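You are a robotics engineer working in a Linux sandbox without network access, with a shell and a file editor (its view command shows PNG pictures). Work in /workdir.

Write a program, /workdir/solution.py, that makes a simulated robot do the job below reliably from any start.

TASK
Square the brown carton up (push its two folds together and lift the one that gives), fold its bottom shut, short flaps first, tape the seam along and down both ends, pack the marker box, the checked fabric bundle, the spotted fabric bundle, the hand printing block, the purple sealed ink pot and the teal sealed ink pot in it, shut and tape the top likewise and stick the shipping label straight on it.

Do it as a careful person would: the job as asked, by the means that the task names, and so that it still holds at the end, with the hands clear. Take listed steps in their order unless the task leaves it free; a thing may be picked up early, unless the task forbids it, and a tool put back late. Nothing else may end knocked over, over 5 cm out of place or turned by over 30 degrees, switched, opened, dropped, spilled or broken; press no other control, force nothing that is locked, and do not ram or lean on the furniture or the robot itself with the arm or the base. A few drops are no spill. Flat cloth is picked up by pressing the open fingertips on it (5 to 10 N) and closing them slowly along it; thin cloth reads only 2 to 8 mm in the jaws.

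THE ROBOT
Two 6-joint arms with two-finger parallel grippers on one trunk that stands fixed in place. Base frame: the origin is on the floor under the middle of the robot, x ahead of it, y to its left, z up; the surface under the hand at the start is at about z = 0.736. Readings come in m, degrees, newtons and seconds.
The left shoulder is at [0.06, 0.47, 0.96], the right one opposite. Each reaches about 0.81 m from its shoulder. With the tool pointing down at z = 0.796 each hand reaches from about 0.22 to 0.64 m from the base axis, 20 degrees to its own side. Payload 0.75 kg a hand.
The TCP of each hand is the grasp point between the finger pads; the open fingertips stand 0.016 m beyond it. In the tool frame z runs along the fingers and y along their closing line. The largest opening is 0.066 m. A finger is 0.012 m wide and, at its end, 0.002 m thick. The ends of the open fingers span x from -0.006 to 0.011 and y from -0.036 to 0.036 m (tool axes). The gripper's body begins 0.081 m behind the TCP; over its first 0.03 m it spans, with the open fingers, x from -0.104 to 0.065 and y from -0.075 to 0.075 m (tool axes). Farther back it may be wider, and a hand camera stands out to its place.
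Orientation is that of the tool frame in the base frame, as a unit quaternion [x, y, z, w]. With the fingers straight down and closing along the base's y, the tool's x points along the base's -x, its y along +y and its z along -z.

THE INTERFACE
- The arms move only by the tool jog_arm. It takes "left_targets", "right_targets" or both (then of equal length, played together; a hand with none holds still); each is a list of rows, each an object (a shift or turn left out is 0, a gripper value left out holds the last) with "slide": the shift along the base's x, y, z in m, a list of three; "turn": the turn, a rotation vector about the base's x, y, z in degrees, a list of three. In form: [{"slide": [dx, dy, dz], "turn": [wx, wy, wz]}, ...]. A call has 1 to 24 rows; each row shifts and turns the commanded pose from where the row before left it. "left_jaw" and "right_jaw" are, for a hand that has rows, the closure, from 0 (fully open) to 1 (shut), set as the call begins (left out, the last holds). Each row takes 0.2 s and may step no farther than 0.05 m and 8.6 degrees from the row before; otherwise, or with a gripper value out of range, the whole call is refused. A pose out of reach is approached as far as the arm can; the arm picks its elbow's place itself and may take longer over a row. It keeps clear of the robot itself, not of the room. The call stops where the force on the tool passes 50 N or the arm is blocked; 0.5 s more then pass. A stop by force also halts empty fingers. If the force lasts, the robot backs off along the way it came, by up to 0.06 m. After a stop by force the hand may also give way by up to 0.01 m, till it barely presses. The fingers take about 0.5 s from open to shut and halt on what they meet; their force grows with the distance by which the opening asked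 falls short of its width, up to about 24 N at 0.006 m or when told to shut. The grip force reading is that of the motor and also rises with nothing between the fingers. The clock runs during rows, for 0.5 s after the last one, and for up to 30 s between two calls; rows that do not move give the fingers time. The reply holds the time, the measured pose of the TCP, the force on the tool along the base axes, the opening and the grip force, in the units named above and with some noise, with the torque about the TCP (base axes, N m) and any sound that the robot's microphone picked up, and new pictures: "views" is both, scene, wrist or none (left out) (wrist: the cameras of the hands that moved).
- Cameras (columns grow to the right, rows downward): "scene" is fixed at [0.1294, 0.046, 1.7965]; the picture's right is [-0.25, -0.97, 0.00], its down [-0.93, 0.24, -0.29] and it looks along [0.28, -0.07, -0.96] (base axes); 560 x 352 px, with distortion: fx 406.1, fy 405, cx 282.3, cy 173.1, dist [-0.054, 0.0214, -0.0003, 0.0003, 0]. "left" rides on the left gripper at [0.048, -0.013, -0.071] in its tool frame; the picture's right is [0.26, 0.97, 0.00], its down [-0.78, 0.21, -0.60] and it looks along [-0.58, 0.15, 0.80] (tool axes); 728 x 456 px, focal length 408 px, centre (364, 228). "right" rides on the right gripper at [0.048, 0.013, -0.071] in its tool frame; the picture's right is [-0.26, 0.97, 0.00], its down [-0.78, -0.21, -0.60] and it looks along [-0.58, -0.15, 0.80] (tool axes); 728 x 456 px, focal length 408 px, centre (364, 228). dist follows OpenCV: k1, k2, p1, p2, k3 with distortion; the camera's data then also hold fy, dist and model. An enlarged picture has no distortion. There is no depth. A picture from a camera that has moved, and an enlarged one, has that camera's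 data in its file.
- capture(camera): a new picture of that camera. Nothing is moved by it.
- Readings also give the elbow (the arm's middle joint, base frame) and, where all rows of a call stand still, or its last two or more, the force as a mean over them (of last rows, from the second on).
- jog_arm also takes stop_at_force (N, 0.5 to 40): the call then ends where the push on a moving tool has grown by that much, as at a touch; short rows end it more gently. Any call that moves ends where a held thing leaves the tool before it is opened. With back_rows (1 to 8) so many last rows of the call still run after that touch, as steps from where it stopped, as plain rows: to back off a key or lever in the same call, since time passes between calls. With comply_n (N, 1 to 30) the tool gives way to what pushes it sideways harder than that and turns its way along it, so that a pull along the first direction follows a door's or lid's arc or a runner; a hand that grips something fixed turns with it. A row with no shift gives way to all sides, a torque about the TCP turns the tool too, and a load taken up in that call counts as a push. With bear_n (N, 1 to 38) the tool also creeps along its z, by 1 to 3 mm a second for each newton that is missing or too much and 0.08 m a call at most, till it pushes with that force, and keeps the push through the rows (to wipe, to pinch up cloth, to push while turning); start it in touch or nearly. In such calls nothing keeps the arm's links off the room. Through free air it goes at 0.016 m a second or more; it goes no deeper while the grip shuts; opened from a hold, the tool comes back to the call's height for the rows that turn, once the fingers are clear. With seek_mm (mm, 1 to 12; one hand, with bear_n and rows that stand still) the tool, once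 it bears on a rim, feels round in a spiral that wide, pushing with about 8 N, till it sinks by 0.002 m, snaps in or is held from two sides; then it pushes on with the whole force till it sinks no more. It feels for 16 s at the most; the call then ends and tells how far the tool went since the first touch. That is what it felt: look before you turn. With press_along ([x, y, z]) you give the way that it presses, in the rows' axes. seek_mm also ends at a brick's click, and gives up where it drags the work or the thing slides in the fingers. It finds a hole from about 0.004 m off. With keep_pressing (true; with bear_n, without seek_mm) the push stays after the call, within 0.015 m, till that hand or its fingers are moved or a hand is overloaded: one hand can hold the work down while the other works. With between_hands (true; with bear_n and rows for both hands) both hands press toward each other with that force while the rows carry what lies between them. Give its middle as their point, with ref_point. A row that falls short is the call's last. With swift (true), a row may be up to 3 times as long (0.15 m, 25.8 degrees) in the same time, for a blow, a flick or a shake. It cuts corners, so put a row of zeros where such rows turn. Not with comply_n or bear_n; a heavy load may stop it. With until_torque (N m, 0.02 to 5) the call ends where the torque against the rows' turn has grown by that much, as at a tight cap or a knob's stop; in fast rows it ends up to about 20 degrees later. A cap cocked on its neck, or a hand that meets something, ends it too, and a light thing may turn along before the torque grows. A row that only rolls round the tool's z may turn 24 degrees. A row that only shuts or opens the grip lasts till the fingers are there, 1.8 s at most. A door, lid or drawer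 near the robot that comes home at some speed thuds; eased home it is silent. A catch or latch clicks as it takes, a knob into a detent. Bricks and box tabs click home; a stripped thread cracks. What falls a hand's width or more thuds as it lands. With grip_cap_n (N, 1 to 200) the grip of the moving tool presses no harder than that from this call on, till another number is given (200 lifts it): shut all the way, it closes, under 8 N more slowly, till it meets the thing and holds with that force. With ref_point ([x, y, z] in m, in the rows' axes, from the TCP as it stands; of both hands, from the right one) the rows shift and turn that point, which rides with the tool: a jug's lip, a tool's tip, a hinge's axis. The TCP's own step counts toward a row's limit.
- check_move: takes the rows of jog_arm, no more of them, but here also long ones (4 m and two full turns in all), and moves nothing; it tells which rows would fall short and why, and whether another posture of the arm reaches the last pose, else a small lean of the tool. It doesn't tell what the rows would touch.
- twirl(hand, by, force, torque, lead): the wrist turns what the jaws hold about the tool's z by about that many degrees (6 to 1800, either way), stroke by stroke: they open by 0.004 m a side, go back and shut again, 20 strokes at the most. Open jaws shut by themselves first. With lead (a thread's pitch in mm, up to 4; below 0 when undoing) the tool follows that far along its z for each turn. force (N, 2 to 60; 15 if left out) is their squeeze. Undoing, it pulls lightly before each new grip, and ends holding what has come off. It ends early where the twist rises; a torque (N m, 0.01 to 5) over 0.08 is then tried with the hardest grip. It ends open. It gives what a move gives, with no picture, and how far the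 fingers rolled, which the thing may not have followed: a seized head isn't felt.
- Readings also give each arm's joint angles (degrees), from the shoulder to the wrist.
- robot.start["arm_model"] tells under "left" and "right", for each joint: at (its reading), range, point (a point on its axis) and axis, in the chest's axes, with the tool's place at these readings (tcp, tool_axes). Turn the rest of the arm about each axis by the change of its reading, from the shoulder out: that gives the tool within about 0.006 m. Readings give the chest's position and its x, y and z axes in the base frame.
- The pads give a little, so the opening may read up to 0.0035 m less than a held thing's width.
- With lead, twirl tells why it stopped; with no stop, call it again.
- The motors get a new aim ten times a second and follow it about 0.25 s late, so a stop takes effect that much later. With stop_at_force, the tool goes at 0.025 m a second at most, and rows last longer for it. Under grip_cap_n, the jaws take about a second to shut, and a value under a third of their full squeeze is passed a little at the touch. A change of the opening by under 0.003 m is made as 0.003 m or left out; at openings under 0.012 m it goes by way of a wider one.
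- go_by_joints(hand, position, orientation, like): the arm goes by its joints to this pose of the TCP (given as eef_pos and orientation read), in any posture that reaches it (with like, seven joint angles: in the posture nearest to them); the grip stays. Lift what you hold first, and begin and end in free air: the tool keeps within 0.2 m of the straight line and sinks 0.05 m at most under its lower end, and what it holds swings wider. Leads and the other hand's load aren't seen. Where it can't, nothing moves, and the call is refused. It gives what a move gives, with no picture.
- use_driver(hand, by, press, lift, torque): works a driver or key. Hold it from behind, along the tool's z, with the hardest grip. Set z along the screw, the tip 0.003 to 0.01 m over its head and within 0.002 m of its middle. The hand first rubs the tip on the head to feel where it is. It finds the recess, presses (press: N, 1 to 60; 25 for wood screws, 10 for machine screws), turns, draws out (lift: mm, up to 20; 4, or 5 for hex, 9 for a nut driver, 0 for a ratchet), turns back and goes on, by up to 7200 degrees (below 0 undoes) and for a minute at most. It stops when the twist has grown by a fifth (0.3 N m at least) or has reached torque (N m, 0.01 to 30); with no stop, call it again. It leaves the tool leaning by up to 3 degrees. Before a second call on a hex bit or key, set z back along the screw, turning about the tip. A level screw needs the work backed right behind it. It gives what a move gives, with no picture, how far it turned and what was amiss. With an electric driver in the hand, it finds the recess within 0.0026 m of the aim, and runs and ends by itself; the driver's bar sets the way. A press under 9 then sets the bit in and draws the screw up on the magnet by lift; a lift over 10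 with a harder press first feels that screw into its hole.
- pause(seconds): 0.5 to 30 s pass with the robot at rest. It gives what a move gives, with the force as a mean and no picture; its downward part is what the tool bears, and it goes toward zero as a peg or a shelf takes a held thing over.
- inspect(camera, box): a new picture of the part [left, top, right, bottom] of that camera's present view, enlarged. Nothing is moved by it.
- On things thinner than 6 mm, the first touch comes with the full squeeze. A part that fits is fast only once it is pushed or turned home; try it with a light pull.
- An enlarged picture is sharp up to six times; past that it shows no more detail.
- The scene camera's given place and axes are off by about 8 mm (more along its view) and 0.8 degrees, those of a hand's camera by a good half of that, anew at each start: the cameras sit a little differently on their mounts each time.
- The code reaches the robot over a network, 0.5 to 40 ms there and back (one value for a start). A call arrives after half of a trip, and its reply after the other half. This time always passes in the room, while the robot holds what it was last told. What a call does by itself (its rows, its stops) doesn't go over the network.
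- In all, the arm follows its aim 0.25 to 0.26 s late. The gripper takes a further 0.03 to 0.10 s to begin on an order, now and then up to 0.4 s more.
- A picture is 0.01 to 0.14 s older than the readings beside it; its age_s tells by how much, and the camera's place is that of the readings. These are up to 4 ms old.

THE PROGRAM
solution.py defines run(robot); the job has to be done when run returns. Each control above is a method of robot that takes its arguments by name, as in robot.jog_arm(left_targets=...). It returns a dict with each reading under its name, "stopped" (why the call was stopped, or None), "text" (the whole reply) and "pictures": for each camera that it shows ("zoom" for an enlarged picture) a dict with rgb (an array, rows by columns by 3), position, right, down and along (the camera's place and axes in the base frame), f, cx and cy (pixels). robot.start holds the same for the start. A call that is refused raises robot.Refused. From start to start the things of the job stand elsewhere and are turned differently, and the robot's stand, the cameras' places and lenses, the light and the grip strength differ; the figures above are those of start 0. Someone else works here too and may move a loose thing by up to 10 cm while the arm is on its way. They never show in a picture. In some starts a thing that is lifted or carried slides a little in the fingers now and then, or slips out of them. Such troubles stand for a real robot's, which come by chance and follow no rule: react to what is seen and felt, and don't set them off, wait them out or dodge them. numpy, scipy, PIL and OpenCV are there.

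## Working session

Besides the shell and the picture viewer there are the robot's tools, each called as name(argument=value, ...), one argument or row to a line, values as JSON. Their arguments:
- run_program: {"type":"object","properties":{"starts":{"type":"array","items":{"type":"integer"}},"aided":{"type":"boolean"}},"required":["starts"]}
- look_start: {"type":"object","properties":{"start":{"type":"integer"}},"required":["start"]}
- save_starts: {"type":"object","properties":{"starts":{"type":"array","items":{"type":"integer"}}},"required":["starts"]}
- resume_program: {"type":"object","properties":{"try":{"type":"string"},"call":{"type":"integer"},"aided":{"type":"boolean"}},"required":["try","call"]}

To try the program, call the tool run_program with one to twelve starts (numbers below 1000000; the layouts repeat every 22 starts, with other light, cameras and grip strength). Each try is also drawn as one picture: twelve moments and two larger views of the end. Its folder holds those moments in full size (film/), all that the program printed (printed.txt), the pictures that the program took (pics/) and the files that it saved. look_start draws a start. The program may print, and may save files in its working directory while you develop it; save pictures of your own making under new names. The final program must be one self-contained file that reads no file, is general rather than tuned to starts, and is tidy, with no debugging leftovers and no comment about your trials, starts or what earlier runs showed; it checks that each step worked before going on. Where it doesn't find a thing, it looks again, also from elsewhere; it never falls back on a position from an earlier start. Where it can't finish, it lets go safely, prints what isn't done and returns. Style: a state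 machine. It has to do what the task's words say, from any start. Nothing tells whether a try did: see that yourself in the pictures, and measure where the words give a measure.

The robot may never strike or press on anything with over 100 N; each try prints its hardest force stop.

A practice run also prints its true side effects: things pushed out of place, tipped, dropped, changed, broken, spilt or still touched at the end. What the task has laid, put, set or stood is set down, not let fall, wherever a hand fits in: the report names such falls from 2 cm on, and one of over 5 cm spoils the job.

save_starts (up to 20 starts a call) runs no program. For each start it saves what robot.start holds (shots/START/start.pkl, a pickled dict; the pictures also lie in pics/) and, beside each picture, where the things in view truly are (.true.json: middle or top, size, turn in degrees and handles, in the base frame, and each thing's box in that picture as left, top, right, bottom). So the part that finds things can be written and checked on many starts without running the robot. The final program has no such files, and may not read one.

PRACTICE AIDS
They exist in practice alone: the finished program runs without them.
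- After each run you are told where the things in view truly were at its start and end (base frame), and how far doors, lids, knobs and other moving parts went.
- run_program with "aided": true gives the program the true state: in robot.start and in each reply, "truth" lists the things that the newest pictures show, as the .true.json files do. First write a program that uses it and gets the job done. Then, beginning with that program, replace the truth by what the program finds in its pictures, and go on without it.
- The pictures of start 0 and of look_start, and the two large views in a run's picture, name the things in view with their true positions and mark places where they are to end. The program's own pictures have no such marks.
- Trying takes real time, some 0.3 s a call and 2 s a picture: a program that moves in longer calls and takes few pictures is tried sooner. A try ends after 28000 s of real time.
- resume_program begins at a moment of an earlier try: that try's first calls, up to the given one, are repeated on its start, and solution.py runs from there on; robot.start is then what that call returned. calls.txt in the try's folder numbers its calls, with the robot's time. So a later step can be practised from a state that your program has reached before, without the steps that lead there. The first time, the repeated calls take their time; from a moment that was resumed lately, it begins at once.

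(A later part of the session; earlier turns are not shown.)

```bash
cd /workdir && cat src/20_rig.py && cat dev/jobhooks.py dev/mk.sh
```

```text
# ----------------------------------------------------------------- cameras

# Colours are log(red / green) and log(blue / green), less the same of the table's top.
PALETTE = {"table": (0, 0), "grey": (0.13, 0.1), "card": (0.34, -0.2), "tape": (0.55, -0.8), "red": (1.1, 0),
           "blue": (-0.47, 0.58), "teal": (-0.5, 0.16), "purple": (0.38, 0.62), "pink": (0.42, 0.25),
           "green": (-0.3, -0.3), "lilac": (0.22, 0.35)}


class View:
    """A picture, the pose of its camera (axes: right, down, along) and how the table looks to that camera."""

    def __init__(self, picture, pose, tint=None):
        self.rgb, self.pose, self.tint = picture["rgb"], pose, tint
        self.f = vec(picture["f"], picture.get("fy") or picture["f"])
        self.centre = vec(picture["cx"], picture["cy"]) - 0.5
        self.dist = picture.get("dist")

    def project(self, points):
        d = self.pose.local(points)
        xy = d[..., :2] / np.maximum(d[..., 2:], 1e-3)
        if self.dist is not None:
            r2 = (xy ** 2).sum(-1, keepdims=True)
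            xy = xy * (1 + r2 * (self.dist[0] + r2 * self.dist[1]))
        return self.centre + self.f * xy

    def rays(self, pixels):
        xy = (np.asarray(pixels, float) - self.centre) / self.f
        if self.dist is not None:
            r2 = (xy ** 2).sum(-1, keepdims=True)
            xy = xy / (1 + r2 * (self.dist[0] + r2 * self.dist[1]))
        return np.concatenate([xy, np.ones_like(xy[..., :1])], -1) @ self.pose.R.T

    def at_height(self, pixels, z):
        rays = self.rays(pixels)
        return self.pose.p + rays * ((z - self.pose.p[2]) / rays[..., 2:])

    def shows(self, pixels, border=2):
        rows, columns = self.rgb.shape[:2]
        return ((pixels >= border) & (pixels <= vec(columns, rows) - 1 - border)).all(-1)

    @cached_property
    def shades(self):
        """Each pixel's two colour numbers and its log brightness."""
        red, green, blue = cv2.split(np.log(cv2.GaussianBlur(np.float32(self.rgb), (0, 0), 0.8) + 4))
        return np.dstack([red - green, blue - green, green])

    @cached_property
    def colours(self):
        shades = self.shades - self.tint
        nearest = np.argmin([((shades[..., :2] - colour) ** 2).sum(-1) for colour in PALETTE.values()], axis=0)
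        colours = {name: nearest == index for index, name in enumerate(PALETTE)}
        colours["table"] &= shades[..., 2] > -0.8
        paper = np.uint8(colours["grey"] & (shades[..., 2] > 0))
        colours["white"] = cv2.morphologyEx(paper, cv2.MORPH_CLOSE, np.ones((7, 7), np.uint8)) > 0
        return colours

    def painted(self, *names):
        return np.any([self.colours[name] for name in names], axis=0)

    def evidence(self, colours):
        return np.float32(self.painted(*colours)) - np.float32(self.painted("table"))


def stated_pose(picture):
    u, _, vt = np.linalg.svd(np.column_stack([picture["right"], picture["down"], picture["along"]]))
    return Pose(np.array(picture["position"], float), u @ vt)


def scene_camera(stated, error):
    return Pose(stated.p + error[:3], turned(error[3:]) @ stated.R)


def hand_camera(side, q, stated, error):
    """Where a hand's camera truly is; `error` holds the joints' zero errors and the shift and turn of its mount."""
    on_tool = tool_pose(side, q).inverse().then(stated)
    return tool_pose(side, q + error[:6]).then(Pose(on_tool.p + error[6:9], turned(error[9:]) @ on_tool.R))


# -------------------------------------------------------------------- arms

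class Arm:
    """One arm: its readings, corrected to true poses, and what it has been told."""

    SAG = vec(0, 0.22, -0.17, 0, 0, 0), vec(0, 0.146, 0.162, 0.69, 0.16, 0.66)
    FRICTION = vec(0.1, 0.2, 0.16, 0.1, 0.2, 0.19), vec(0, 0.083, 0.079, 0.2, 0.064, 0)
    STIFFNESS = vec(73, 220, 260, 57, 100, 9.5)

    def __init__(self, name, side):
        self.name, self.side = name, side
        self.error = np.zeros(12)
        self.push_point, self.jaw = TIP, WIDE
        self.reading = self.read_q = self.opening = self.tint = self.table = None
        self.aim = self.goal_q = self.push = self.twist = self.trim = self.strain = self.driven = None

    def read(self, reply):
        name = self.name
        self.reading = Pose(np.array(reply[name + "_eef_pos"], float),
                            Rotation.from_quat(reply[name + "_orientation"]).as_matrix())
        coarse = np.delete(reply[name + "_joint angles"], 2)
        fine = joints_for(self.side, self.reading, coarse)[0]
        self.read_q = fine if abs(coarse[4]) > 8 else np.r_[fine[:3], coarse[3:]]
        self.opening = reply[name + "_opening"]

    @property
    def q(self):
        return self.read_q + self.error[:6]

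    @property
    def pose(self):
        return tool_pose(self.side, self.q)

    @property
    def goal(self):
        return tool_pose(self.side, self.goal_q)

    @property
    def holds(self):
        return self.jaw == SHUT and self.opening > 0.0012

    def rest(self):
        """Take note that the robot now aims at the pose where the arm stands."""
        self.aim, self.goal_q = self.reading, self.q
        self.strain = np.zeros(6)
        self.relax()

    def relax(self, push=(0, 0, 0)):
        """From the next move on, press with nothing but the given force."""
        self.push, self.twist, self.trim, self.driven = vec(*push), np.zeros(3), np.zeros(6), np.zeros(6)

    def correct(self, gain):
        """Trim the aim by what the joints now miss their goal."""
        miss = self.goal_q - self.q
        wanting = np.abs(miss) > vec(0.06, 0.08, 0.08, 0.25, 0.2, 0.4)
        self.trim = np.clip(self.trim + gain * miss * wanting, -3, 3)
        self.driven = np.where(wanting, np.sign(miss), self.driven)

    def levers(self, q):
        tool, axes, points = linkage(self.side, q)
        return np.cross(axes, tool.at(*self.push_point) - points)

    def lag(self):
        return self.goal.at(*self.push_point) - self.pose.at(*self.push_point)

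    def give(self, direction):
        """How far the hand yields along a direction for each newton."""
        return float(((self.levers(self.goal_q) @ direction) ** 2 / self.STIFFNESS).sum())

    def aims(self, track):
        """The poses to command so that the joints follow a track in spite of sag, friction and the push wanted."""
        torques = self.levers(track[-1]) @ self.push + linkage(self.side, track[-1])[1] @ self.twist
        strains = np.linspace(self.strain, self.trim + np.degrees(torques / self.STIFFNESS), len(track) + 1)
        aims = []
        for q, strain in zip(track, strains[1:]):
            self.driven = np.clip(self.driven + (q - self.goal_q) / 0.1, -1, 1)
            self.goal_q, self.strain = q, strain
            load = weight_torques(self.side, q)
            lead = (self.FRICTION[0] + self.FRICTION[1] * np.abs(load)) * self.driven - self.SAG[0] - self.SAG[1] * load
            aims.append(tool_pose(self.side, q - self.error[:6] + lead + strain))
        return aims

    def row_to(self, aim):
        row = {"slide": (aim.p - self.aim.p).tolist(), "turn": turn_of(aim.R @ self.aim.R.T).tolist()}
        self.aim = aim
        return row


def steps_between(a, b, slide, turn):
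    return math.ceil(max(norm(b.p - a.p) / slide, norm(turn_of(b.R @ a.R.T)) / turn, 1e-9))


def subdivided(paths, slide, turn):
    """Paths of equal length, given from their starts, in steps that are small enough and keep time."""
    steps = {arm: [] for arm in paths}
    for leg in range(1, len(next(iter(paths.values())))):
        count = max(steps_between(path[leg - 1], path[leg], slide, turn) for path in paths.values())
        for arm, path in paths.items():
            steps[arm] += [path[leg - 1].toward(path[leg], step / count) for step in range(1, count + 1)]
    return steps


def evened(tracks, most=7):
    """Joint tracks of equal length, given from their starts, with more steps where a joint would turn fast."""
    jumps = np.max([np.abs(np.diff(track, axis=0)).max(1) for track in tracks.values()], axis=0)
    return {arm: [q for a, b, jump in zip(track, track[1:], jumps) for q in np.linspace(a, b, int(jump / most) + 2)[1:]]
            for arm, track in tracks.items()}


class Rig:
    """The robot, moved and seen in true coordinates."""

    ROW_TIME, MAX_ROWS, MAX_SLIDE, MAX_TURN = 0.2, 24, 0.049, 8.5

    def __init__(self, robot):
        self.robot = robot
        self.left, self.right = self.arms = Arm("left", 1), Arm("right", -1)
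        self.scene_error, self.scene_tint = np.zeros(6), None
        self.scene_picture = robot.start["pictures"]["scene"]
        self.reply, self.sounds = None, Counter()
        self.note(robot.start)
        for arm in self.arms:
            arm.rest()

    def note(self, reply):
        self.sounds.update((reply.get("heard") or "").split(", "))
        if "left_eef_pos" in reply:
            self.reply = reply
            for arm in self.arms:
                arm.read(reply)

    def call(self, control, **arguments):
        try:
            reply = getattr(self.robot, control)(**arguments)
        except self.robot.Refused as refusal:
            raise Trouble(f"{control} was refused: {refusal}") from refusal
        self.note(reply)
        return reply

    def drive(self, arms, control, **arguments):
        """A call that moves arms. Where it is cut short, they are left aiming at where they stand."""
        try:
            reply = self.call(control, **arguments)
            if reply["stopped"] or "out of reach" in reply["text"]:
                raise Trouble(reply["stopped"] or "a pose was out of reach")
        except Trouble:
            for arm in arms:
                arm.rest()
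            raise

    def go_by_joints(self, arm, q):
        """Go to a posture through free air; afterwards the robot's aim is known exactly."""
        arm.aim = arm.aims([q])[0]
        self.drive([arm], "go_by_joints", hand=arm.name, position=arm.aim.p.tolist(), like=np.insert(q, 2, 0).tolist(),
                   orientation=Rotation.from_matrix(arm.aim.R).as_quat().tolist())

    def cross(self, arm, track, **options):
        """Play a joint track in free air; where the wrist passes through straight, only going by joints works."""
        track = np.vstack([arm.goal_q, track])
        bend = track[:, 4] * np.sign(track[-1, 4])
        if bend.min() < 0:
            before = max(np.flatnonzero(bend < -12), default=0)
            after = min(np.flatnonzero(bend > 12), default=len(track) - 1)
            self.play({arm: track[:before + 1]}, **options)
            self.go_by_joints(arm, track[after])
            track = track[after:]
        self.play({arm: track}, **options)

    def play(self, tracks, jaws=None, **options):
        """Play joint tracks of equal length, a row for each entry; `jaws` gives openings."""
        for arm in tracks.keys() & (jaws or {}):
            arm.jaw, options[arm.name + "_jaw"] = jaws[arm], 1 - jaws[arm] / WIDE
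        aims = subdivided({arm: [arm.aim] + arm.aims(track) for arm, track in tracks.items()},
                          self.MAX_SLIDE, self.MAX_TURN)
        length = len(next(iter(aims.values())))
        for part in np.array_split(np.arange(length), math.ceil(length / self.MAX_ROWS)):
            rows = {arm.name + "_targets": [arm.row_to(aims[arm][i]) for i in part] for arm in tracks}
            self.drive(tracks, "jog_arm", **rows, **options)

    def pace(self, speed):
        """The shift and the turn of a row at a speed."""
        return speed * self.ROW_TIME, float(np.clip(speed * self.ROW_TIME * 230, 2, 7))

    def move(self, paths, speed=0.15, **options):
        """Take each hand straight to a pose, or through a list of poses; all hands keep step."""
        paths = {arm: [arm.goal] + ([path] if isinstance(path, Pose) else list(path)) for arm, path in paths.items()}
        tracks = {arm: [arm.goal_q] for arm in paths}
        for arm, poses in subdivided(paths, *self.pace(speed)).items():
            for pose in poses:
                q, margin = joints_for(arm.side, pose, tracks[arm][-1])
                if margin < 0:
                    raise Trouble(f"the {arm.name} hand cannot reach {np.round(pose.p, 2)}")
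                tracks[arm].append(q)
        self.play(evened(tracks), **options)

    def swing(self, postures, speed=0.2, **options):
        """Take each arm to a posture by even turns of its joints."""
        rows = 1
        for arm, q in postures.items():
            if (q < JOINT_RANGE[:, 0]).any() or (q > JOINT_RANGE[:, 1]).any() or q[2] < 20:
                raise Trouble(f"the {arm.name} arm cannot take the posture {np.round(q)}")
            if q[4] * arm.goal_q[4] < 0:
                straight = arm.goal_q + (q - arm.goal_q) * arm.goal_q[4] / (arm.goal_q[4] - q[4])
                bent = vec(0, 0, 0, 0, math.copysign(12, q[4]), 0)
                self.swing({arm: straight - bent}, speed, **options)
                self.go_by_joints(arm, straight + bent)
            way = {arm: [tool_pose(arm.side, q) for q in np.linspace(arm.goal_q, q, 3)]}
            rows = max(rows, len(subdivided(way, *self.pace(speed))[arm]), math.ceil(np.abs(q - arm.goal_q).max() / 8))
        self.play({arm: np.linspace(arm.goal_q, q, rows + 1)[1:] for arm, q in postures.items()}, **options)

    def hold(self, *arms, rows=1, **options):
        self.play({arm: [arm.goal_q] * rows for arm in arms}, **options)

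    def grip(self, openings, **options):
        self.hold(*openings, rows=3, jaws=openings, **options)

    def settle(self, *arms, within=0.0012, tries=3, gain=0.85):
        """Trim the aim of hands that stand in free air until they are where they were sent."""
        for _ in range(tries):
            off = [arm for arm in arms if norm(arm.lag()) > within]
            if not off:
                return
            for arm in off:
                arm.correct(gain)
            self.hold(*off)

    def view_of(self, picture, arm=None):
        stated = stated_pose(picture)
        if arm is None:
            return View(picture, scene_camera(stated, self.scene_error), self.scene_tint)
        return View(picture, hand_camera(arm.side, arm.read_q, stated, arm.error), arm.tint)

    def look(self, arm):
        return self.view_of(self.call("capture", camera=arm.name)["pictures"][arm.name], arm)

    def enlarge(self, centre, radius):
        """The scene camera's picture of what lies within a radius of a point, as the robot gives it."""
        whole = self.view_of(self.scene_picture)
        size = vec(*whole.rgb.shape[1::-1])
        half = np.minimum(whole.f[0] * radius / norm(centre - whole.pose.p) * size / size[1], size / 2)
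        middle = np.clip(whole.project(centre), half, size - half)
        box = [int(round(v)) for v in (*(middle - half), *(middle + half))]
        return self.call("inspect", camera="scene", box=box)["pictures"]["zoom"]

    def overlook(self, centre, radius):
        return self.view_of(self.enlarge(centre, radius))


import pickle, glob, traceback
np.set_printoptions(precision=4,suppress=True,linewidth=200)
LOG=[]; RESUME=None; STOP=None; SNAPS=(); BASE=[0]
import builtins
def print(*a,**k):
    with open('dev.txt','a') as f: builtins.print(*a,file=f,**k)
def N(): return BASE[0]+len(LOG)
_call=Rig.call
def _logged(self,control,**kw):
    try: r=_call(self,control,**kw)
    except Trouble:
        LOG.append(dict(n=N()+1,name=control,kw=kw,r={},pics={})); raise
    LOG.append(dict(n=N()+1,name=control,kw=kw,goal={a.name:a.goal_q for a in self.arms},q={a.name:a.q for a in self.arms},push={a.name:a.push for a in self.arms},
        r={k:v for k,v in r.items() if k!='pictures'},pics={k:{a:b for a,b in v.items() if a!='rgb'} for k,v in (r.get('pictures') or {}).items()}))
    if r.get('stopped'): print(N(),'STOPPED',r['stopped'][:100])
    for line in r.get('text','').split('\n'):
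        if ('heard' in line and 'rip' not in line and 'snap' not in line) or 'short' in line: print(N(),'NOTE',line[:170])
    return r
Rig.call=_logged
VIEWS={}
_view=Rig.view_of
def _viewed(self,picture,arm=None):
    v=_view(self,picture,arm)
    if picture is not self.scene_picture and v.tint is not None:
        VIEWS[N()]=dict(pic={k:x for k,x in picture.items() if k!='rgb'},png=cv2.imencode('.png',v.rgb)[1],pose=tuple(v.pose),tint=v.tint,cam=arm.name if arm else 'zoom')
    return v
Rig.view_of=_viewed
LASTFIT=[None]; _fit=fit
def fit(*a,**k): LASTFIT[0]=_fit(*a,**k); return LASTFIT[0]
def truths():
    for e in LOG[::-1]:
        if e['r'].get('truth'): return e['r']['truth']
    return []
def truth(name):
    for e in LOG[::-1]:
        for t in e['r'].get('truth') or []:
            if t['name']==name: return t
def wall():
    w=[x['now'] if 'back' not in x['name'] else 180-x['now'] for x in truths() if x['name'].endswith('wall')]; return w[0] if w else None
def flapstate(): return ' '.join(f"{x['name'].split()[2][0]}{x['name'].split()[3][0]}{x['now']:.0f}" for x in truths() if 'flap' in x['name'] and abs(x['now'])>2.5 and abs(x['now']-90)>0.7)
def cstat(job,tag=''):
    t=truth('brown carton'); c=job.carton
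    if not t: return
    mine=min((c.pose.at(*(s*(HALF_WIDE*heading(c.corner-90)+X*BOARD/2)+UP*(c.rim-WALL/2))) for s in (1,-1)),key=lambda p:norm(p-t['centre']))
    print(f"   {N()} {tag} seen {c.pose.p[:2].round(3)} {bearing(c.pose.R[:,1])-90:.0f} th {c.corner:.0f}/{wall() and round(wall())} err {np.round((mine-t['centre'])*1000)} {wrap(bearing(c.pose.R[:,1])-t['yaw'],180):.1f} t{t['tilt']} {flapstate()}")
def show(job,tag,*arms):
    for a in arms or job.rig.arms:
        print(f'   {N()} {tag} {a.name[0]}',a.q.round(),'e',np.round((a.pose.p-a.goal.p)*1000,1),'F',np.round(job.rig.reply[a.name+'_ft_force']),'op',round(a.opening*1000,1))
def snap(job,name,centre=None,radius=0.24):
    v=job.rig.overlook(np.asarray(job.carton.middle if centre is None else centre,float),radius); cv2.imwrite(f's{N():03d}_{name}.png',v.rgb[:,:,::-1]); return v
def wsnap(job,name,arm):
    v=job.rig.look(arm); cv2.imwrite(f's{N():03d}_{name}.png',v.rgb[:,:,::-1]); return v
def lab(job,tag,arm=None):
    if arm: wsnap(job,'lw_'+tag,arm)
    B=job.label_place if job.right.goal.p[1]>-0.25 or tag=='done' else job.label.pose
    snap(job,'l_'+tag,B.p,0.12); t=truth('shipping label')
    print('  ',N(),tag,np.round(B.local(t['centre'])*1000),round(wrap(t['yaw']+90-B.yaw,180)),t['tilt'],np.round((np.array(t['foot_top_z'])-B.p[2])*1000),'op',job.right.opening,'e',np.round((job.right.pose.p-job.right.goal.p)@B.R*1000))
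def drawn(v,pieces,col=(0,255,255)):
    im=v.rgb.copy(); cv2.drawContours(im,cv2.findContours(outline(v,pieces),1,2)[0],-1,col,1); return im
class _P(pickle.Pickler):
    def persistent_id(s,o):
        if o is ROBOT: return 'ROBOT'
        if isinstance(o,type) and globals().get(o.__name__) is o and o is not Counter: return o.__name__
class _U(pickle.Unpickler):
    def persistent_load(s,n): return globals()[n]
class DevJob(Job):
    def step(self,state):
        name=state.__name__; self.count=getattr(self,'count',Counter()); key=f'{name}{self.count[name] or ""}'
        with open(f'state_{key}.pkl','wb') as f: _P(f).dump((N(),name,self.__dict__))
        self.count[name]+=1
        print(f'== {N()} {key} t={self.rig.reply["clock"]:.0f} k={self.crease_strength:.2f}')
        if key==STOP: return None
        after=super().step(state)
        if SNAPS=='all' or name in SNAPS or after is None:
            if self.carton: snap(self,key); print('      ',flapstate())
        return after
    def see_carton(self,*a,**k):
        try: return super().see_carton(*a,**k)
        finally: cstat(self)
    def see_lying_carton(self,*a,**k):
        try: return super().see_lying_carton(*a,**k)
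        finally: cstat(self)
    def see_flat_carton(self,*a,**k):
        try: return super().see_flat_carton(*a,**k)
        finally: cstat(self)
    def check_carton(self,view,pieces):
        region=outline(view,pieces); print(f'      card {share(view,CARD,region):.2f} table {share(view,("table",),region):.3f}',end=''); super().check_carton(view,pieces)
    def see_gun_in_hand(self):
        super().see_gun_in_hand(); t=truth('red tape gun')
        if t: print('   gun err',np.round((self.right.pose.then(self.gun_in_hand).local(t['centre'])-(-0.1415,0.0505,-0.002))*1000),t['tilt'])
    def confirm(self,thing,v,*a):
        p=thing.refine([v],thing.pose)
        ts=[t for t in truths() if t['name'][-7:]==thing.name[-7:]]; t=min(ts,key=lambda t:norm(t['centre']-p.p),default=None); off=vec(-0.1415,0.0505,0)*(thing is self.gun)
        if t: print('   ',thing.name[:6],'scene',((thing.pose.local(t['centre'])-off)*1000).round()[:2],round(wrap(thing.pose.yaw-t['yaw'],90)),'hand',((p.local(t['centre'])-off)*1000).round()[:2],round(wrap(p.yaw-t['yaw'],90)),f'sh {share(v,thing.colours,outline(v,thing.at(p))):.2f}')
        super().confirm(thing,v,*a)
    def confirm_carton(self,*a):
        try: super().confirm_carton(*a)
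        finally: print('    cc',(LASTFIT[0]*(1000,1000,1)).round(1))
    def see_label_in_hand(self):
        try: return super().see_label_in_hand()
        finally: print('    lh',(LASTFIT[0]*(1000,1000,1)).round(1))
    def check_label(self):
        try: return super().check_label()
        finally: lab(self,'done')
    def stow_good(self):
        after=super().stow_good(); self.rig.overlook(self.carton.middle,0.2)
        print('    in:',*[f"{t['name'][:4]} {(self.carton.pose.local(t['centre'])*1000).round()} {t.get('tilt')}" for t in truths() if 'carton' not in t['name'] and np.abs(self.carton.pose.local(t['centre'])).max()<0.12],flapstate())
        return after
    def lay_tape(self,*a):
        n=N(); s=self.rig.sounds['snap']; r=super().lay_tape(*a); print(f'   rips {r} snaps {self.rig.sounds["snap"]-s} calls {N()-n}',(self.carton.lid.local(self.right.pose.at(*self.gun_in_hand.p))*1000).round()); return r
    def feel_table(self,poses):
        t=self.table; super().feel_table(poses); print(f"   table seen {t:.4f} felt {self.left.table:.4f} {self.right.table:.4f} edge {self.edge.p[0]:.3f} {self.edge.yaw:.0f}")
def run(robot):
    global ROBOT
    ROBOT=robot
    try:
        if RESUME:
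            job=DevJob.__new__(DevJob)
            BASE[0],name,d=_U(open(f'/workdir/runs/{RESUME[0]}/state_{RESUME[1]}.pkl','rb')).load(); d.pop('remedy',0); job.__dict__.update(d)
            if 'patch' in globals(): patch(job)
            state=getattr(job,RESUME[2] if len(RESUME)>2 else name)
            while state: state=job.step(state)
        else: job=DevJob(robot); job.run()
        with open('state_end.pkl','wb') as f: _P(f).dump((N(),'end',job.__dict__))
        print('end',N())
    except Exception: print(traceback.format_exc()[-900:])
    finally: pickle.dump(LOG,open('log.pkl','wb')); pickle.dump(VIEWS,open('views.pkl','wb'))
#!/bin/bash
# mk.sh 'python config lines' [extra files]
cd /workdir/dev; c="$1"; shift; (cat ../src/*.py jobhooks.py "$@"; echo; echo "$c") > ../solution.py; python3 -m py_compile ../solution.py
```

run_program(
  starts=[4,17,0,3,11,13],
  aided=true,
)

```text
start 4: the program ran to its end; ended at 888 s after 614 calls; force stops 0; side effects: kit carton front top is still touched; kit gun is still touched; picture: runs/106_start4/film.png
truly, at the start (base frame, m): brown carton middle [0.362, 0.085, 0.733], turned -79.0 degrees; marker box middle [0.574, 0.275, 0.741], turned -74.0 degrees; brown carton inside top [0.318, 0.076, 0.82], turned -79.0 degrees; checked fabric bundle middle [0.327, 0.349, 0.747], turned -76.0 degrees; spotted fabric bundle middle [0.5, 0.399, 0.747], turned -63.0 degrees; hand printing block middle [0.457, 0.276, 0.753], turned -64.0 degrees; sealed ink pot middle [0.289, 0.257, 0.752], turned -59.0 degrees; sealed ink pot middle [0.383, 0.287, 0.752], turned -81.0 degrees; shipping label middle [0.523, -0.508, 0.807], turned -67.0 degrees; brown carton back wall middle [0.396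, -0.082, 0.743], turned to 178.0 degrees (shut 90.0, open 0.0); brown carton back bottom flap middle [0.304, -0.1, 0.743], turned to 0.0 degrees (shut 90.0, open 0.0); brown carton back top flap middle [0.488, -0.063, 0.743], turned to 0.0 degrees (shut 90.0, open 0.0); brown carton front bottom flap middle [0.27, 0.066, 0.733], turned to 0.0 degrees (shut 90.0, open 0.0); brown carton left wall middle [0.355, 0.119, 0.74], turned to 2.0 degrees (shut 90.0, open 0.0); brown carton left bottom flap middle [0.267, 0.101, 0.74], turned to 0.0 degrees (shut 90.0, open 0.0); brown carton front top flap middle [0.454, 0.103, 0.733], turned to 0.0 degrees (shut 90.0, open 0.0)
truly, at the end (base frame, m): brown carton middle [0.484, 0.068, 0.784], turned -24.0 degrees; hand printing block middle [0.507, -0.07, 0.76], turned -33.0 degrees; sealed ink pot middle [0.448, -0.052, 0.755], turned 4.0 degrees; sealed ink pot middle [0.506, 0.003, 0.779], turned -38.0 degrees; shipping label middle [0.523, -0.508, 0.807], turned -67.0 degrees; brown carton left top flap middle [0.378, 0.02, 0.831], turned to 90.0 degrees (shut 90.0, open 0.0); red tape gun middle [0.608, -0.277, 1.117], turned 1.0 degrees; brown carton front top flap middle [0.466, 0.028, 0.834], turned to 90.3 degrees (shut 90.0, open 0.0); brown carton left wall middle [0.339, 0.036, 0.784], turned to 88.8 degrees (shut 90.0, open 0.0); brown carton back top flap middle [0.419, -0.088, 0.877], turned to 7.5 degrees (shut 90.0, open 0.0); brown carton left bottom flap middle [0.378, 0.02, 0.737], turned to 89.7 degrees (shut 90.0, open 0.0); brown carton back wall middle [0.417, -0.093, 0.784], turned to 91.2 degrees (shut 90.0, open 0.0); brown carton front bottom flap middle [0.466, 0.028, 0.733], turned to 90.0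 degrees (shut 90.0, open 0.0); brown carton right top flap middle [0.522, -0.045, 0.831], turned to 90.0 degrees (shut 90.0, open 0.0); brown carton back bottom flap middle [0.434, -0.053, 0.733], turned to 90.0 degrees (shut 90.0, open 0.0); brown carton right bottom flap middle [0.522, -0.045, 0.737], turned to 89.7 degrees (shut 90.0, open 0.0)
truly, parts that move: brown carton back wall turns from 90 (shut) to 0 (open) degrees: 178 at the start, 48.4 to 178 on the way, 91.2 at the end; brown carton back bottom flap turns from 90 (shut) to 0 (open) degrees: 0 at the start, -9.6 to 90.3 on the way, 90 at the end; brown carton back top flap turns from 90 (shut) to 0 (open) degrees: 0 at the start, -1.5 to 20.4 on the way, 7.5 at the end; brown carton front bottom flap turns from 90 (shut) to 0 (open) degrees: 0 at the start, -1.7 to 90.3 on the way, 90 at the end; brown carton left wall turns from 90 (shut) to 0 (open) degrees: 2 at the start, 2 to 131.6 on the way, 88.8 at the end; brown carton left bottom flap turns from 90 (shut) to 0 (open) degrees: 0 at the start, 0 to 94.5 on the way, 89.7 at the end; brown carton front top flap turns from 90 (shut) to 0 (open) degrees: 0 at the start, -16.3 to 90.3 on the way, 90.3 at the end; brown carton left top flap turns from 90 (shut) to 0 (open) degrees: 0 at the start, -1.2 to 90 on the way, 90 at the end

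start 17: the program ran to its end; ended at 211 s after 147 calls; force stops 0; side effects: kit carton back bottom is still touched; kit carton left bottom is still touched; picture: runs/106_start17/film.png
truly, at the start (base frame, m): brown carton middle [0.421, -0.04, 0.736], turned -84.0 degrees; marker box middle [0.666, 0.229, 0.744], turned -85.0 degrees; brown carton inside top [0.377, -0.045, 0.823], turned -84.0 degrees; checked fabric bundle middle [0.398, 0.3, 0.75], turned -62.0 degrees; spotted fabric bundle middle [0.549, 0.275, 0.75], turned -67.0 degrees; hand printing block middle [0.58, 0.154, 0.756], turned -113.0 degrees; sealed ink pot middle [0.391, 0.181, 0.755], turned -66.0 degrees; sealed ink pot middle [0.472, 0.196, 0.755], turned -102.0 degrees; shipping label middle [0.41, -0.586, 0.809], turned -67.0 degrees; brown carton front bottom flap middle [0.328, -0.051, 0.736], turned to 0.0 degrees (shut 90.0, open 0.0); brown carton left bottom flap middle [0.328, -0.015, 0.743], turned to 0.0 degrees (shut 90.0, open 0.0); brown carton back bottom flap middle [0.347, -0.22, 0.746], turned to 0.0 degrees (shut 90.0, open 0.0); brown carton left wall middle [0.418, -0.005, 0.743], turned to 2.0 degrees (shut 90.0, open 0.0); brown carton back wall middle [0.44, -0.209, 0.746], turned to 178.0 degrees (shut 90.0, open 0.0); brown carton left top flap middle [0.507, 0.004, 0.743], turned to 0.0 degrees (shut 90.0, open 0.0); brown carton front top flap middle [0.515, -0.03, 0.736], turned to 0.0 degrees (shut 90.0, open 0.0)
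truly, at the end (base frame, m): brown carton middle [0.31, 0.0, 0.871], turned -94.0 degrees; marker box middle [0.666, 0.229, 0.744], turned -85.0 degrees; brown carton inside top [0.397, -0.005, 0.915], turned -94.0 degrees; checked fabric bundle middle [0.398, 0.3, 0.75], turned -62.0 degrees; spotted fabric bundle middle [0.549, 0.275, 0.75], turned -67.0 degrees; hand printing block middle [0.58, 0.156, 0.756], turned -111.0 degrees; sealed ink pot middle [0.391, 0.181, 0.755], turned -66.0 degrees; sealed ink pot middle [0.472, 0.196, 0.755], turned -102.0 degrees; shipping label middle [0.41, -0.586, 0.809], turned -67.0 degrees; brown carton back bottom flap middle [0.477, -0.053, 0.964], turned to -1.8 degrees (shut 90.0, open 0.0); brown carton left bottom flap middle [0.392, 0.066, 0.948], turned to 45.1 degrees (shut 90.0, open 0.0); brown carton back wall middle [0.475, -0.053, 0.87], turned to 104.6 degrees (shut 90.0, open 0.0); brown carton left wall middle [0.401, 0.095, 0.87], turned to 75.4 degrees (shut 90.0, open 0.0); brown carton front bottom flap middle [0.301, 0.001, 0.963], turned to -12.1 degrees (shut 90.0, open 0.0); brown carton back top flap middle [0.47, -0.053, 0.777], turned to 6.5 degrees (shut 90.0, open 0.0); brown carton left top flap middle [0.401, 0.096, 0.78], turned to -1.4 degrees (shut 90.0, open 0.0)
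truly, parts that move: brown carton front bottom flap turns from 90 (shut) to 0 (open) degrees: 0 at the start, -12.1 to 4.2 on the way, -12.1 at the end; brown carton left bottom flap turns from 90 (shut) to 0 (open) degrees: 0 at the start, -0.5 to 45.1 on the way, 45.1 at the end; brown carton back bottom flap turns from 90 (shut) to 0 (open) degrees: 0 at the start, -11.1 to 3.4 on the way, -1.8 at the end; brown carton left wall turns from 90 (shut) to 0 (open) degrees: 2 at the start, 2 to 126.7 on the way, 75.4 at the end; brown carton back wall turns from 90 (shut) to 0 (open) degrees: 178 at the start, 53.3 to 178 on the way, 104.6 at the end; brown carton left top flap turns from 90 (shut) to 0 (open) degrees: 0 at the start, -1.4 to 0.2 on the way, -1.4 at the end; brown carton front top flap turns from 90 (shut) to 0 (open) degrees: 0 at the start, 0 to 0 on the way, 0 at the end; brown carton back top flap turns from 90 (shut) to 0 (open) degrees: 0 at the start, -0.7 to 6.5 on the way, 6.5 at the end

start 0: the program ran to its end; ended at 197 s after 145 calls; force stops 0; side effects: kit carton back bottom is still touched; kit carton left bottom is still touched; picture: runs/106_start0/film.png
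truly, at the start (base frame, m): brown carton middle [0.433, 0.046, 0.738], turned -90.0 degrees; marker box middle [0.609, 0.271, 0.746], turned -94.0 degrees; brown carton inside top [0.388, 0.047, 0.824], turned -90.0 degrees; checked fabric bundle middle [0.354, 0.337, 0.752], turned -85.0 degrees; spotted fabric bundle middle [0.499, 0.336, 0.752], turned -85.0 degrees; hand printing block middle [0.509, 0.236, 0.757], turned -82.0 degrees; sealed ink pot middle [0.329, 0.237, 0.756], turned -70.0 degrees; sealed ink pot middle [0.419, 0.237, 0.756], turned -70.0 degrees; shipping label middle [0.425, -0.494, 0.811], turned -90.0 degrees; brown carton back bottom flap middle [0.338, -0.123, 0.747], turned to 0.0 degrees (shut 90.0, open 0.0); brown carton front bottom flap middle [0.339, 0.047, 0.738], turned to 0.0 degrees (shut 90.0, open 0.0); brown carton left bottom flap middle [0.343, 0.082, 0.744], turned to 0.0 degrees (shut 90.0, open 0.0); brown carton back wall middle [0.432, -0.123, 0.747], turned to 178.0 degrees (shut 90.0, open 0.0); tissue paper pack middle [0.555, 0.531, 0.751], turned -88.0 degrees; brown carton left wall middle [0.433, 0.082, 0.744], turned to 2.0 degrees (shut 90.0, open 0.0); brown carton back top flap middle [0.526, -0.124, 0.747], turned to 0.0 degrees (shut 90.0, open 0.0)
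truly, at the end (base frame, m): brown carton middle [0.32, 0.003, 0.872], turned -94.0 degrees; marker box middle [0.609, 0.271, 0.746], turned -94.0 degrees; brown carton inside top [0.407, -0.003, 0.916], turned -94.0 degrees; checked fabric bundle middle [0.354, 0.337, 0.752], turned -85.0 degrees; spotted fabric bundle middle [0.499, 0.336, 0.752], turned -85.0 degrees; hand printing block middle [0.509, 0.236, 0.757], turned -82.0 degrees; sealed ink pot middle [0.329, 0.237, 0.756], turned -70.0 degrees; sealed ink pot middle [0.419, 0.237, 0.756], turned -70.0 degrees; shipping label middle [0.425, -0.494, 0.811], turned -90.0 degrees; brown carton left bottom flap middle [0.401, 0.067, 0.95], turned to 42.7 degrees (shut 90.0, open 0.0); brown carton back bottom flap middle [0.485, -0.058, 0.964], turned to -1.6 degrees (shut 90.0, open 0.0); brown carton back wall middle [0.483, -0.058, 0.871], turned to 106.9 degrees (shut 90.0, open 0.0); brown carton left wall middle [0.411, 0.094, 0.871], turned to 73.1 degrees (shut 90.0, open 0.0); brown carton front bottom flap middle [0.311, 0.004, 0.965], turned to -13.1 degrees (shut 90.0, open 0.0); brown carton left top flap middle [0.41, 0.095, 0.782], turned to -1.2 degrees (shut 90.0, open 0.0); brown carton back top flap middle [0.473, -0.057, 0.778], turned to 11.7 degrees (shut 90.0, open 0.0)
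truly, parts that move: brown carton back bottom flap turns from 90 (shut) to 0 (open) degrees: 0 at the start, -9 to 1.7 on the way, -1.6 at the end; brown carton front bottom flap turns from 90 (shut) to 0 (open) degrees: 0 at the start, -13.1 to 0.7 on the way, -13.1 at the end; brown carton left bottom flap turns from 90 (shut) to 0 (open) degrees: 0 at the start, 0 to 42.7 on the way, 42.7 at the end; brown carton back wall turns from 90 (shut) to 0 (open) degrees: 178 at the start, 47.2 to 178 on the way, 106.9 at the end; brown carton left wall turns from 90 (shut) to 0 (open) degrees: 2 at the start, 2 to 132.8 on the way, 73.1 at the end; brown carton back top flap turns from 90 (shut) to 0 (open) degrees: 0 at the start, -0.7 to 11.7 on the way, 11.7 at the end; brown carton front top flap turns from 90 (shut) to 0 (open) degrees: 0 at the start, 0 to 0 on the way, 0 at the end; brown carton right wall turns from 90 (shut) to 0 (open) degrees: 2 at the start, 2 to 132.8 on the way, 73.1 at the end

start 3: the program ran to its end; ended at 202 s after 148 calls; force stops 0; side effects: kit carton back bottom is still touched; kit carton left bottom is still touched; picture: runs/106_start3/film.png
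truly, at the start (base frame, m): brown carton middle [0.456, 0.062, 0.742], turned -102.0 degrees; marker box middle [0.657, 0.293, 0.751], turned -104.0 degrees; brown carton inside top [0.412, 0.071, 0.829], turned -102.0 degrees; checked fabric bundle middle [0.325, 0.412, 0.757], turned -70.0 degrees; spotted fabric bundle middle [0.51, 0.44, 0.757], turned -100.0 degrees; hand printing block middle [0.497, 0.31, 0.762], turned -96.0 degrees; sealed ink pot middle [0.335, 0.31, 0.761], turned -51.0 degrees; sealed ink pot middle [0.427, 0.311, 0.761], turned -79.0 degrees; shipping label middle [0.462, -0.485, 0.816], turned -81.0 degrees; brown carton back bottom flap middle [0.33, -0.085, 0.752], turned to 0.0 degrees (shut 90.0, open 0.0); brown carton back wall middle [0.421, -0.104, 0.752], turned to 178.0 degrees (shut 90.0, open 0.0); brown carton front bottom flap middle [0.364, 0.081, 0.742], turned to 0.0 degrees (shut 90.0, open 0.0); brown carton left bottom flap middle [0.375, 0.115, 0.749], turned to 0.0 degrees (shut 90.0, open 0.0); brown carton left wall middle [0.463, 0.097, 0.749], turned to 2.0 degrees (shut 90.0, open 0.0); brown carton back top flap middle [0.513, -0.123, 0.752], turned to 0.0 degrees (shut 90.0, open 0.0); brown carton front top flap middle [0.548, 0.043, 0.742], turned to 0.0 degrees (shut 90.0, open 0.0)
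truly, at the end (base frame, m): brown carton middle [0.31, 0.003, 0.877], turned -93.0 degrees; marker box middle [0.657, 0.293, 0.751], turned -104.0 degrees; brown carton inside top [0.396, -0.003, 0.921], turned -93.0 degrees; checked fabric bundle middle [0.325, 0.412, 0.757], turned -70.0 degrees; spotted fabric bundle middle [0.51, 0.44, 0.757], turned -100.0 degrees; hand printing block middle [0.497, 0.31, 0.762], turned -96.0 degrees; sealed ink pot middle [0.335, 0.31, 0.761], turned -51.0 degrees; sealed ink pot middle [0.427, 0.311, 0.761], turned -79.0 degrees; shipping label middle [0.462, -0.485, 0.816], turned -81.0 degrees; brown carton back bottom flap middle [0.476, -0.054, 0.97], turned to -1.9 degrees (shut 90.0, open 0.0); brown carton left bottom flap middle [0.39, 0.068, 0.955], turned to 42.8 degrees (shut 90.0, open 0.0); brown carton back wall middle [0.474, -0.054, 0.876], turned to 106.0 degrees (shut 90.0, open 0.0); brown carton left wall middle [0.399, 0.096, 0.877], turned to 74.0 degrees (shut 90.0, open 0.0); brown carton front bottom flap middle [0.301, 0.003, 0.97], turned to -12.3 degrees (shut 90.0, open 0.0); brown carton left top flap middle [0.399, 0.097, 0.787], turned to -1.1 degrees (shut 90.0, open 0.0); brown carton back top flap middle [0.466, -0.053, 0.783], turned to 9.0 degrees (shut 90.0, open 0.0)
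truly, parts that move: brown carton back bottom flap turns from 90 (shut) to 0 (open) degrees: 0 at the start, -9.1 to 0.4 on the way, -1.9 at the end; brown carton back wall turns from 90 (shut) to 0 (open) degrees: 178 at the start, 46 to 178 on the way, 106 at the end; brown carton front bottom flap turns from 90 (shut) to 0 (open) degrees: 0 at the start, -12.3 to 0.9 on the way, -12.3 at the end; brown carton left bottom flap turns from 90 (shut) to 0 (open) degrees: 0 at the start, 0 to 42.8 on the way, 42.8 at the end; brown carton left wall turns from 90 (shut) to 0 (open) degrees: 2 at the start, 2 to 134 on the way, 74 at the end; brown carton back top flap turns from 90 (shut) to 0 (open) degrees: 0 at the start, -0.7 to 9 on the way, 9 at the end; brown carton front top flap turns from 90 (shut) to 0 (open) degrees: 0 at the start, 0 to 0 on the way, 0 at the end; brown carton right top flap turns from 90 (shut) to 0 (open) degrees: -0 at the start, -0 to 1 on the way, 1 at the end

start 11: the program ran to its end; ended at 105 s after 88 calls; force stops 1, the hardest at 50 N; side effects: none; picture: runs/106_start11/film.png
truly, at the start (base frame, m): brown carton middle [0.414, 0.019, 0.733], turned -104.0 degrees; marker box middle [0.624, 0.175, 0.742], turned -88.0 degrees; brown carton inside top [0.371, 0.029, 0.82], turned -104.0 degrees; checked fabric bundle middle [0.386, 0.355, 0.748], turned -107.0 degrees; spotted fabric bundle middle [0.548, 0.316, 0.748], turned -99.0 degrees; hand printing block middle [0.506, 0.201, 0.753], turned -91.0 degrees; sealed ink pot middle [0.353, 0.21, 0.752], turned -74.0 degrees; sealed ink pot middle [0.435, 0.206, 0.752], turned -84.0 degrees; shipping label middle [0.339, -0.547, 0.807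], turned -104.0 degrees; brown carton back bottom flap middle [0.282, -0.123, 0.743], turned to 0.0 degrees (shut 90.0, open 0.0); brown carton back wall middle [0.373, -0.146, 0.743], turned to 178.0 degrees (shut 90.0, open 0.0); brown carton front bottom flap middle [0.323, 0.041, 0.733], turned to 0.0 degrees (shut 90.0, open 0.0); brown carton back top flap middle [0.464, -0.169, 0.743], turned to 0.0 degrees (shut 90.0, open 0.0); brown carton left bottom flap middle [0.336, 0.075, 0.74], turned to 0.0 degrees (shut 90.0, open 0.0); brown carton left wall middle [0.423, 0.053, 0.74], turned to 2.0 degrees (shut 90.0, open 0.0); brown carton front top flap middle [0.505, -0.004, 0.733], turned to 0.0 degrees (shut 90.0, open 0.0)
truly, at the end (base frame, m): brown carton middle [0.471, -0.007, 0.734], turned -90.0 degrees; marker box middle [0.624, 0.175, 0.742], turned -88.0 degrees; brown carton inside top [0.426, -0.007, 0.821], turned -90.0 degrees; checked fabric bundle middle [0.386, 0.355, 0.748], turned -107.0 degrees; spotted fabric bundle middle [0.548, 0.316, 0.748], turned -99.0 degrees; hand printing block middle [0.506, 0.201, 0.753], turned -91.0 degrees; sealed ink pot middle [0.353, 0.21, 0.752], turned -74.0 degrees; sealed ink pot middle [0.435, 0.206, 0.752], turned -84.0 degrees; shipping label middle [0.339, -0.547, 0.807], turned -104.0 degrees; brown carton left wall middle [0.471, 0.028, 0.741], turned to 2.0 degrees (shut 90.0, open 0.0); brown carton back wall middle [0.469, -0.177, 0.743], turned to 178.0 degrees (shut 90.0, open 0.0); brown carton left top flap middle [0.561, 0.028, 0.741], turned to 0.1 degrees (shut 90.0, open 0.0); brown carton left bottom flap middle [0.381, 0.029, 0.741], turned to 0.1 degrees (shut 90.0, open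 0.0); red tape gun middle [0.517, -0.37, 0.761], turned -15.0 degrees; brown carton front top flap middle [0.564, -0.008, 0.734], turned to 0.1 degrees (shut 90.0, open 0.0); brown carton front bottom flap middle [0.377, -0.006, 0.734], turned to -0.0 degrees (shut 90.0, open 0.0)
truly, parts that move: brown carton back bottom flap turns from 90 (shut) to 0 (open) degrees: 0 at the start, 0 to 0 on the way, 0 at the end; brown carton back wall turns from 90 (shut) to 0 (open) degrees: 178 at the start, 178 to 178 on the way, 178 at the end; brown carton front bottom flap turns from 90 (shut) to 0 (open) degrees: 0 at the start, 0 to 0 on the way, -0 at the end; brown carton back top flap turns from 90 (shut) to 0 (open) degrees: 0 at the start, 0 to 0 on the way, 0 at the end; brown carton left bottom flap turns from 90 (shut) to 0 (open) degrees: 0 at the start, 0 to 0.1 on the way, 0.1 at the end; brown carton left wall turns from 90 (shut) to 0 (open) degrees: 2 at the start, 2 to 2 on the way, 2 at the end; brown carton front top flap turns from 90 (shut) to 0 (open) degrees: 0 at the start, 0 to 0.1 on the way, 0.1 at the end; brown carton right top flap turns from 90 (shut) to 0 (open) degrees: -0 at the start, -0 to 0.1 on the way, 0.1 at the end

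start 13: the program ran to its end; ended at 204 s after 151 calls; force stops 0; side effects: kit carton back bottom is still touched; kit carton left bottom is still touched; picture: runs/106_start13/film.png
truly, at the start (base frame, m): brown carton middle [0.461, 0.088, 0.744], turned -82.0 degrees; marker box middle [0.685, 0.385, 0.752], turned -125.0 degrees; brown carton inside top [0.417, 0.082, 0.831], turned -82.0 degrees; checked fabric bundle middle [0.4, 0.452, 0.758], turned -44.0 degrees; spotted fabric bundle middle [0.533, 0.433, 0.758], turned -87.0 degrees; hand printing block middle [0.588, 0.298, 0.764], turned -86.0 degrees; sealed ink pot middle [0.398, 0.33, 0.763], turned -79.0 degrees; sealed ink pot middle [0.473, 0.328, 0.763], turned -64.0 degrees; shipping label middle [0.616, -0.44, 0.817], turned -111.0 degrees; brown carton back bottom flap middle [0.393, -0.094, 0.754], turned to 0.0 degrees (shut 90.0, open 0.0); brown carton front bottom flap middle [0.369, 0.074, 0.744], turned to 0.0 degrees (shut 90.0, open 0.0); brown carton left bottom flap middle [0.367, 0.11, 0.751], turned to 0.0 degrees (shut 90.0, open 0.0); brown carton left wall middle [0.456, 0.123, 0.751], turned to 2.0 degrees (shut 90.0, open 0.0); brown carton back wall middle [0.486, -0.08, 0.754], turned to 178.0 degrees (shut 90.0, open 0.0); brown carton left top flap middle [0.545, 0.136, 0.751], turned to 0.0 degrees (shut 90.0, open 0.0); brown carton front top flap middle [0.554, 0.102, 0.744], turned to 0.0 degrees (shut 90.0, open 0.0)
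truly, at the end (base frame, m): brown carton middle [0.341, -0.009, 0.875], turned -90.0 degrees; marker box middle [0.685, 0.385, 0.752], turned -125.0 degrees; brown carton inside top [0.427, -0.008, 0.921], turned -90.0 degrees; checked fabric bundle middle [0.4, 0.452, 0.758], turned -44.0 degrees; spotted fabric bundle middle [0.533, 0.433, 0.758], turned -87.0 degrees; hand printing block middle [0.588, 0.298, 0.764], turned -86.0 degrees; sealed ink pot middle [0.398, 0.33, 0.763], turned -79.0 degrees; sealed ink pot middle [0.473, 0.328, 0.763], turned -64.0 degrees; shipping label middle [0.616, -0.44, 0.817], turned -111.0 degrees; brown carton back bottom flap middle [0.507, -0.065, 0.972], turned to -5.7 degrees (shut 90.0, open 0.0); brown carton left bottom flap middle [0.413, 0.061, 0.958], turned to 35.3 degrees (shut 90.0, open 0.0); brown carton back wall middle [0.505, -0.065, 0.879], turned to 109.6 degrees (shut 90.0, open 0.0); brown carton left wall middle [0.424, 0.085, 0.877], turned to 70.3 degrees (shut 90.0, open 0.0); brown carton front bottom flap middle [0.33, -0.009, 0.967], turned to -11.5 degrees (shut 90.0, open 0.0); brown carton left top flap middle [0.426, 0.085, 0.787], turned to -0.9 degrees (shut 90.0, open 0.0); brown carton back top flap middle [0.506, -0.065, 0.785], turned to 2.6 degrees (shut 90.0, open 0.0)
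truly, parts that move: brown carton back bottom flap turns from 90 (shut) to 0 (open) degrees: 0 at the start, -10.7 to 0 on the way, -5.7 at the end; brown carton front bottom flap turns from 90 (shut) to 0 (open) degrees: 0 at the start, -11.5 to 1.3 on the way, -11.5 at the end; brown carton left bottom flap turns from 90 (shut) to 0 (open) degrees: 0 at the start, 0 to 35.3 on the way, 35.3 at the end; brown carton left wall turns from 90 (shut) to 0 (open) degrees: 2 at the start, 2 to 132.6 on the way, 70.3 at the end; brown carton back wall turns from 90 (shut) to 0 (open) degrees: 178 at the start, 47.4 to 178 on the way, 109.6 at the end; brown carton left top flap turns from 90 (shut) to 0 (open) degrees: 0 at the start, -0.9 to 0.2 on the way, -0.9 at the end; brown carton front top flap turns from 90 (shut) to 0 (open) degrees: 0 at the start, 0 to 0 on the way, 0 at the end; brown carton back top flap turns from 90 (shut) to 0 (open) degrees: 0 at the start, -0.7 to 2.6 on the way, 2.6 at the end
```

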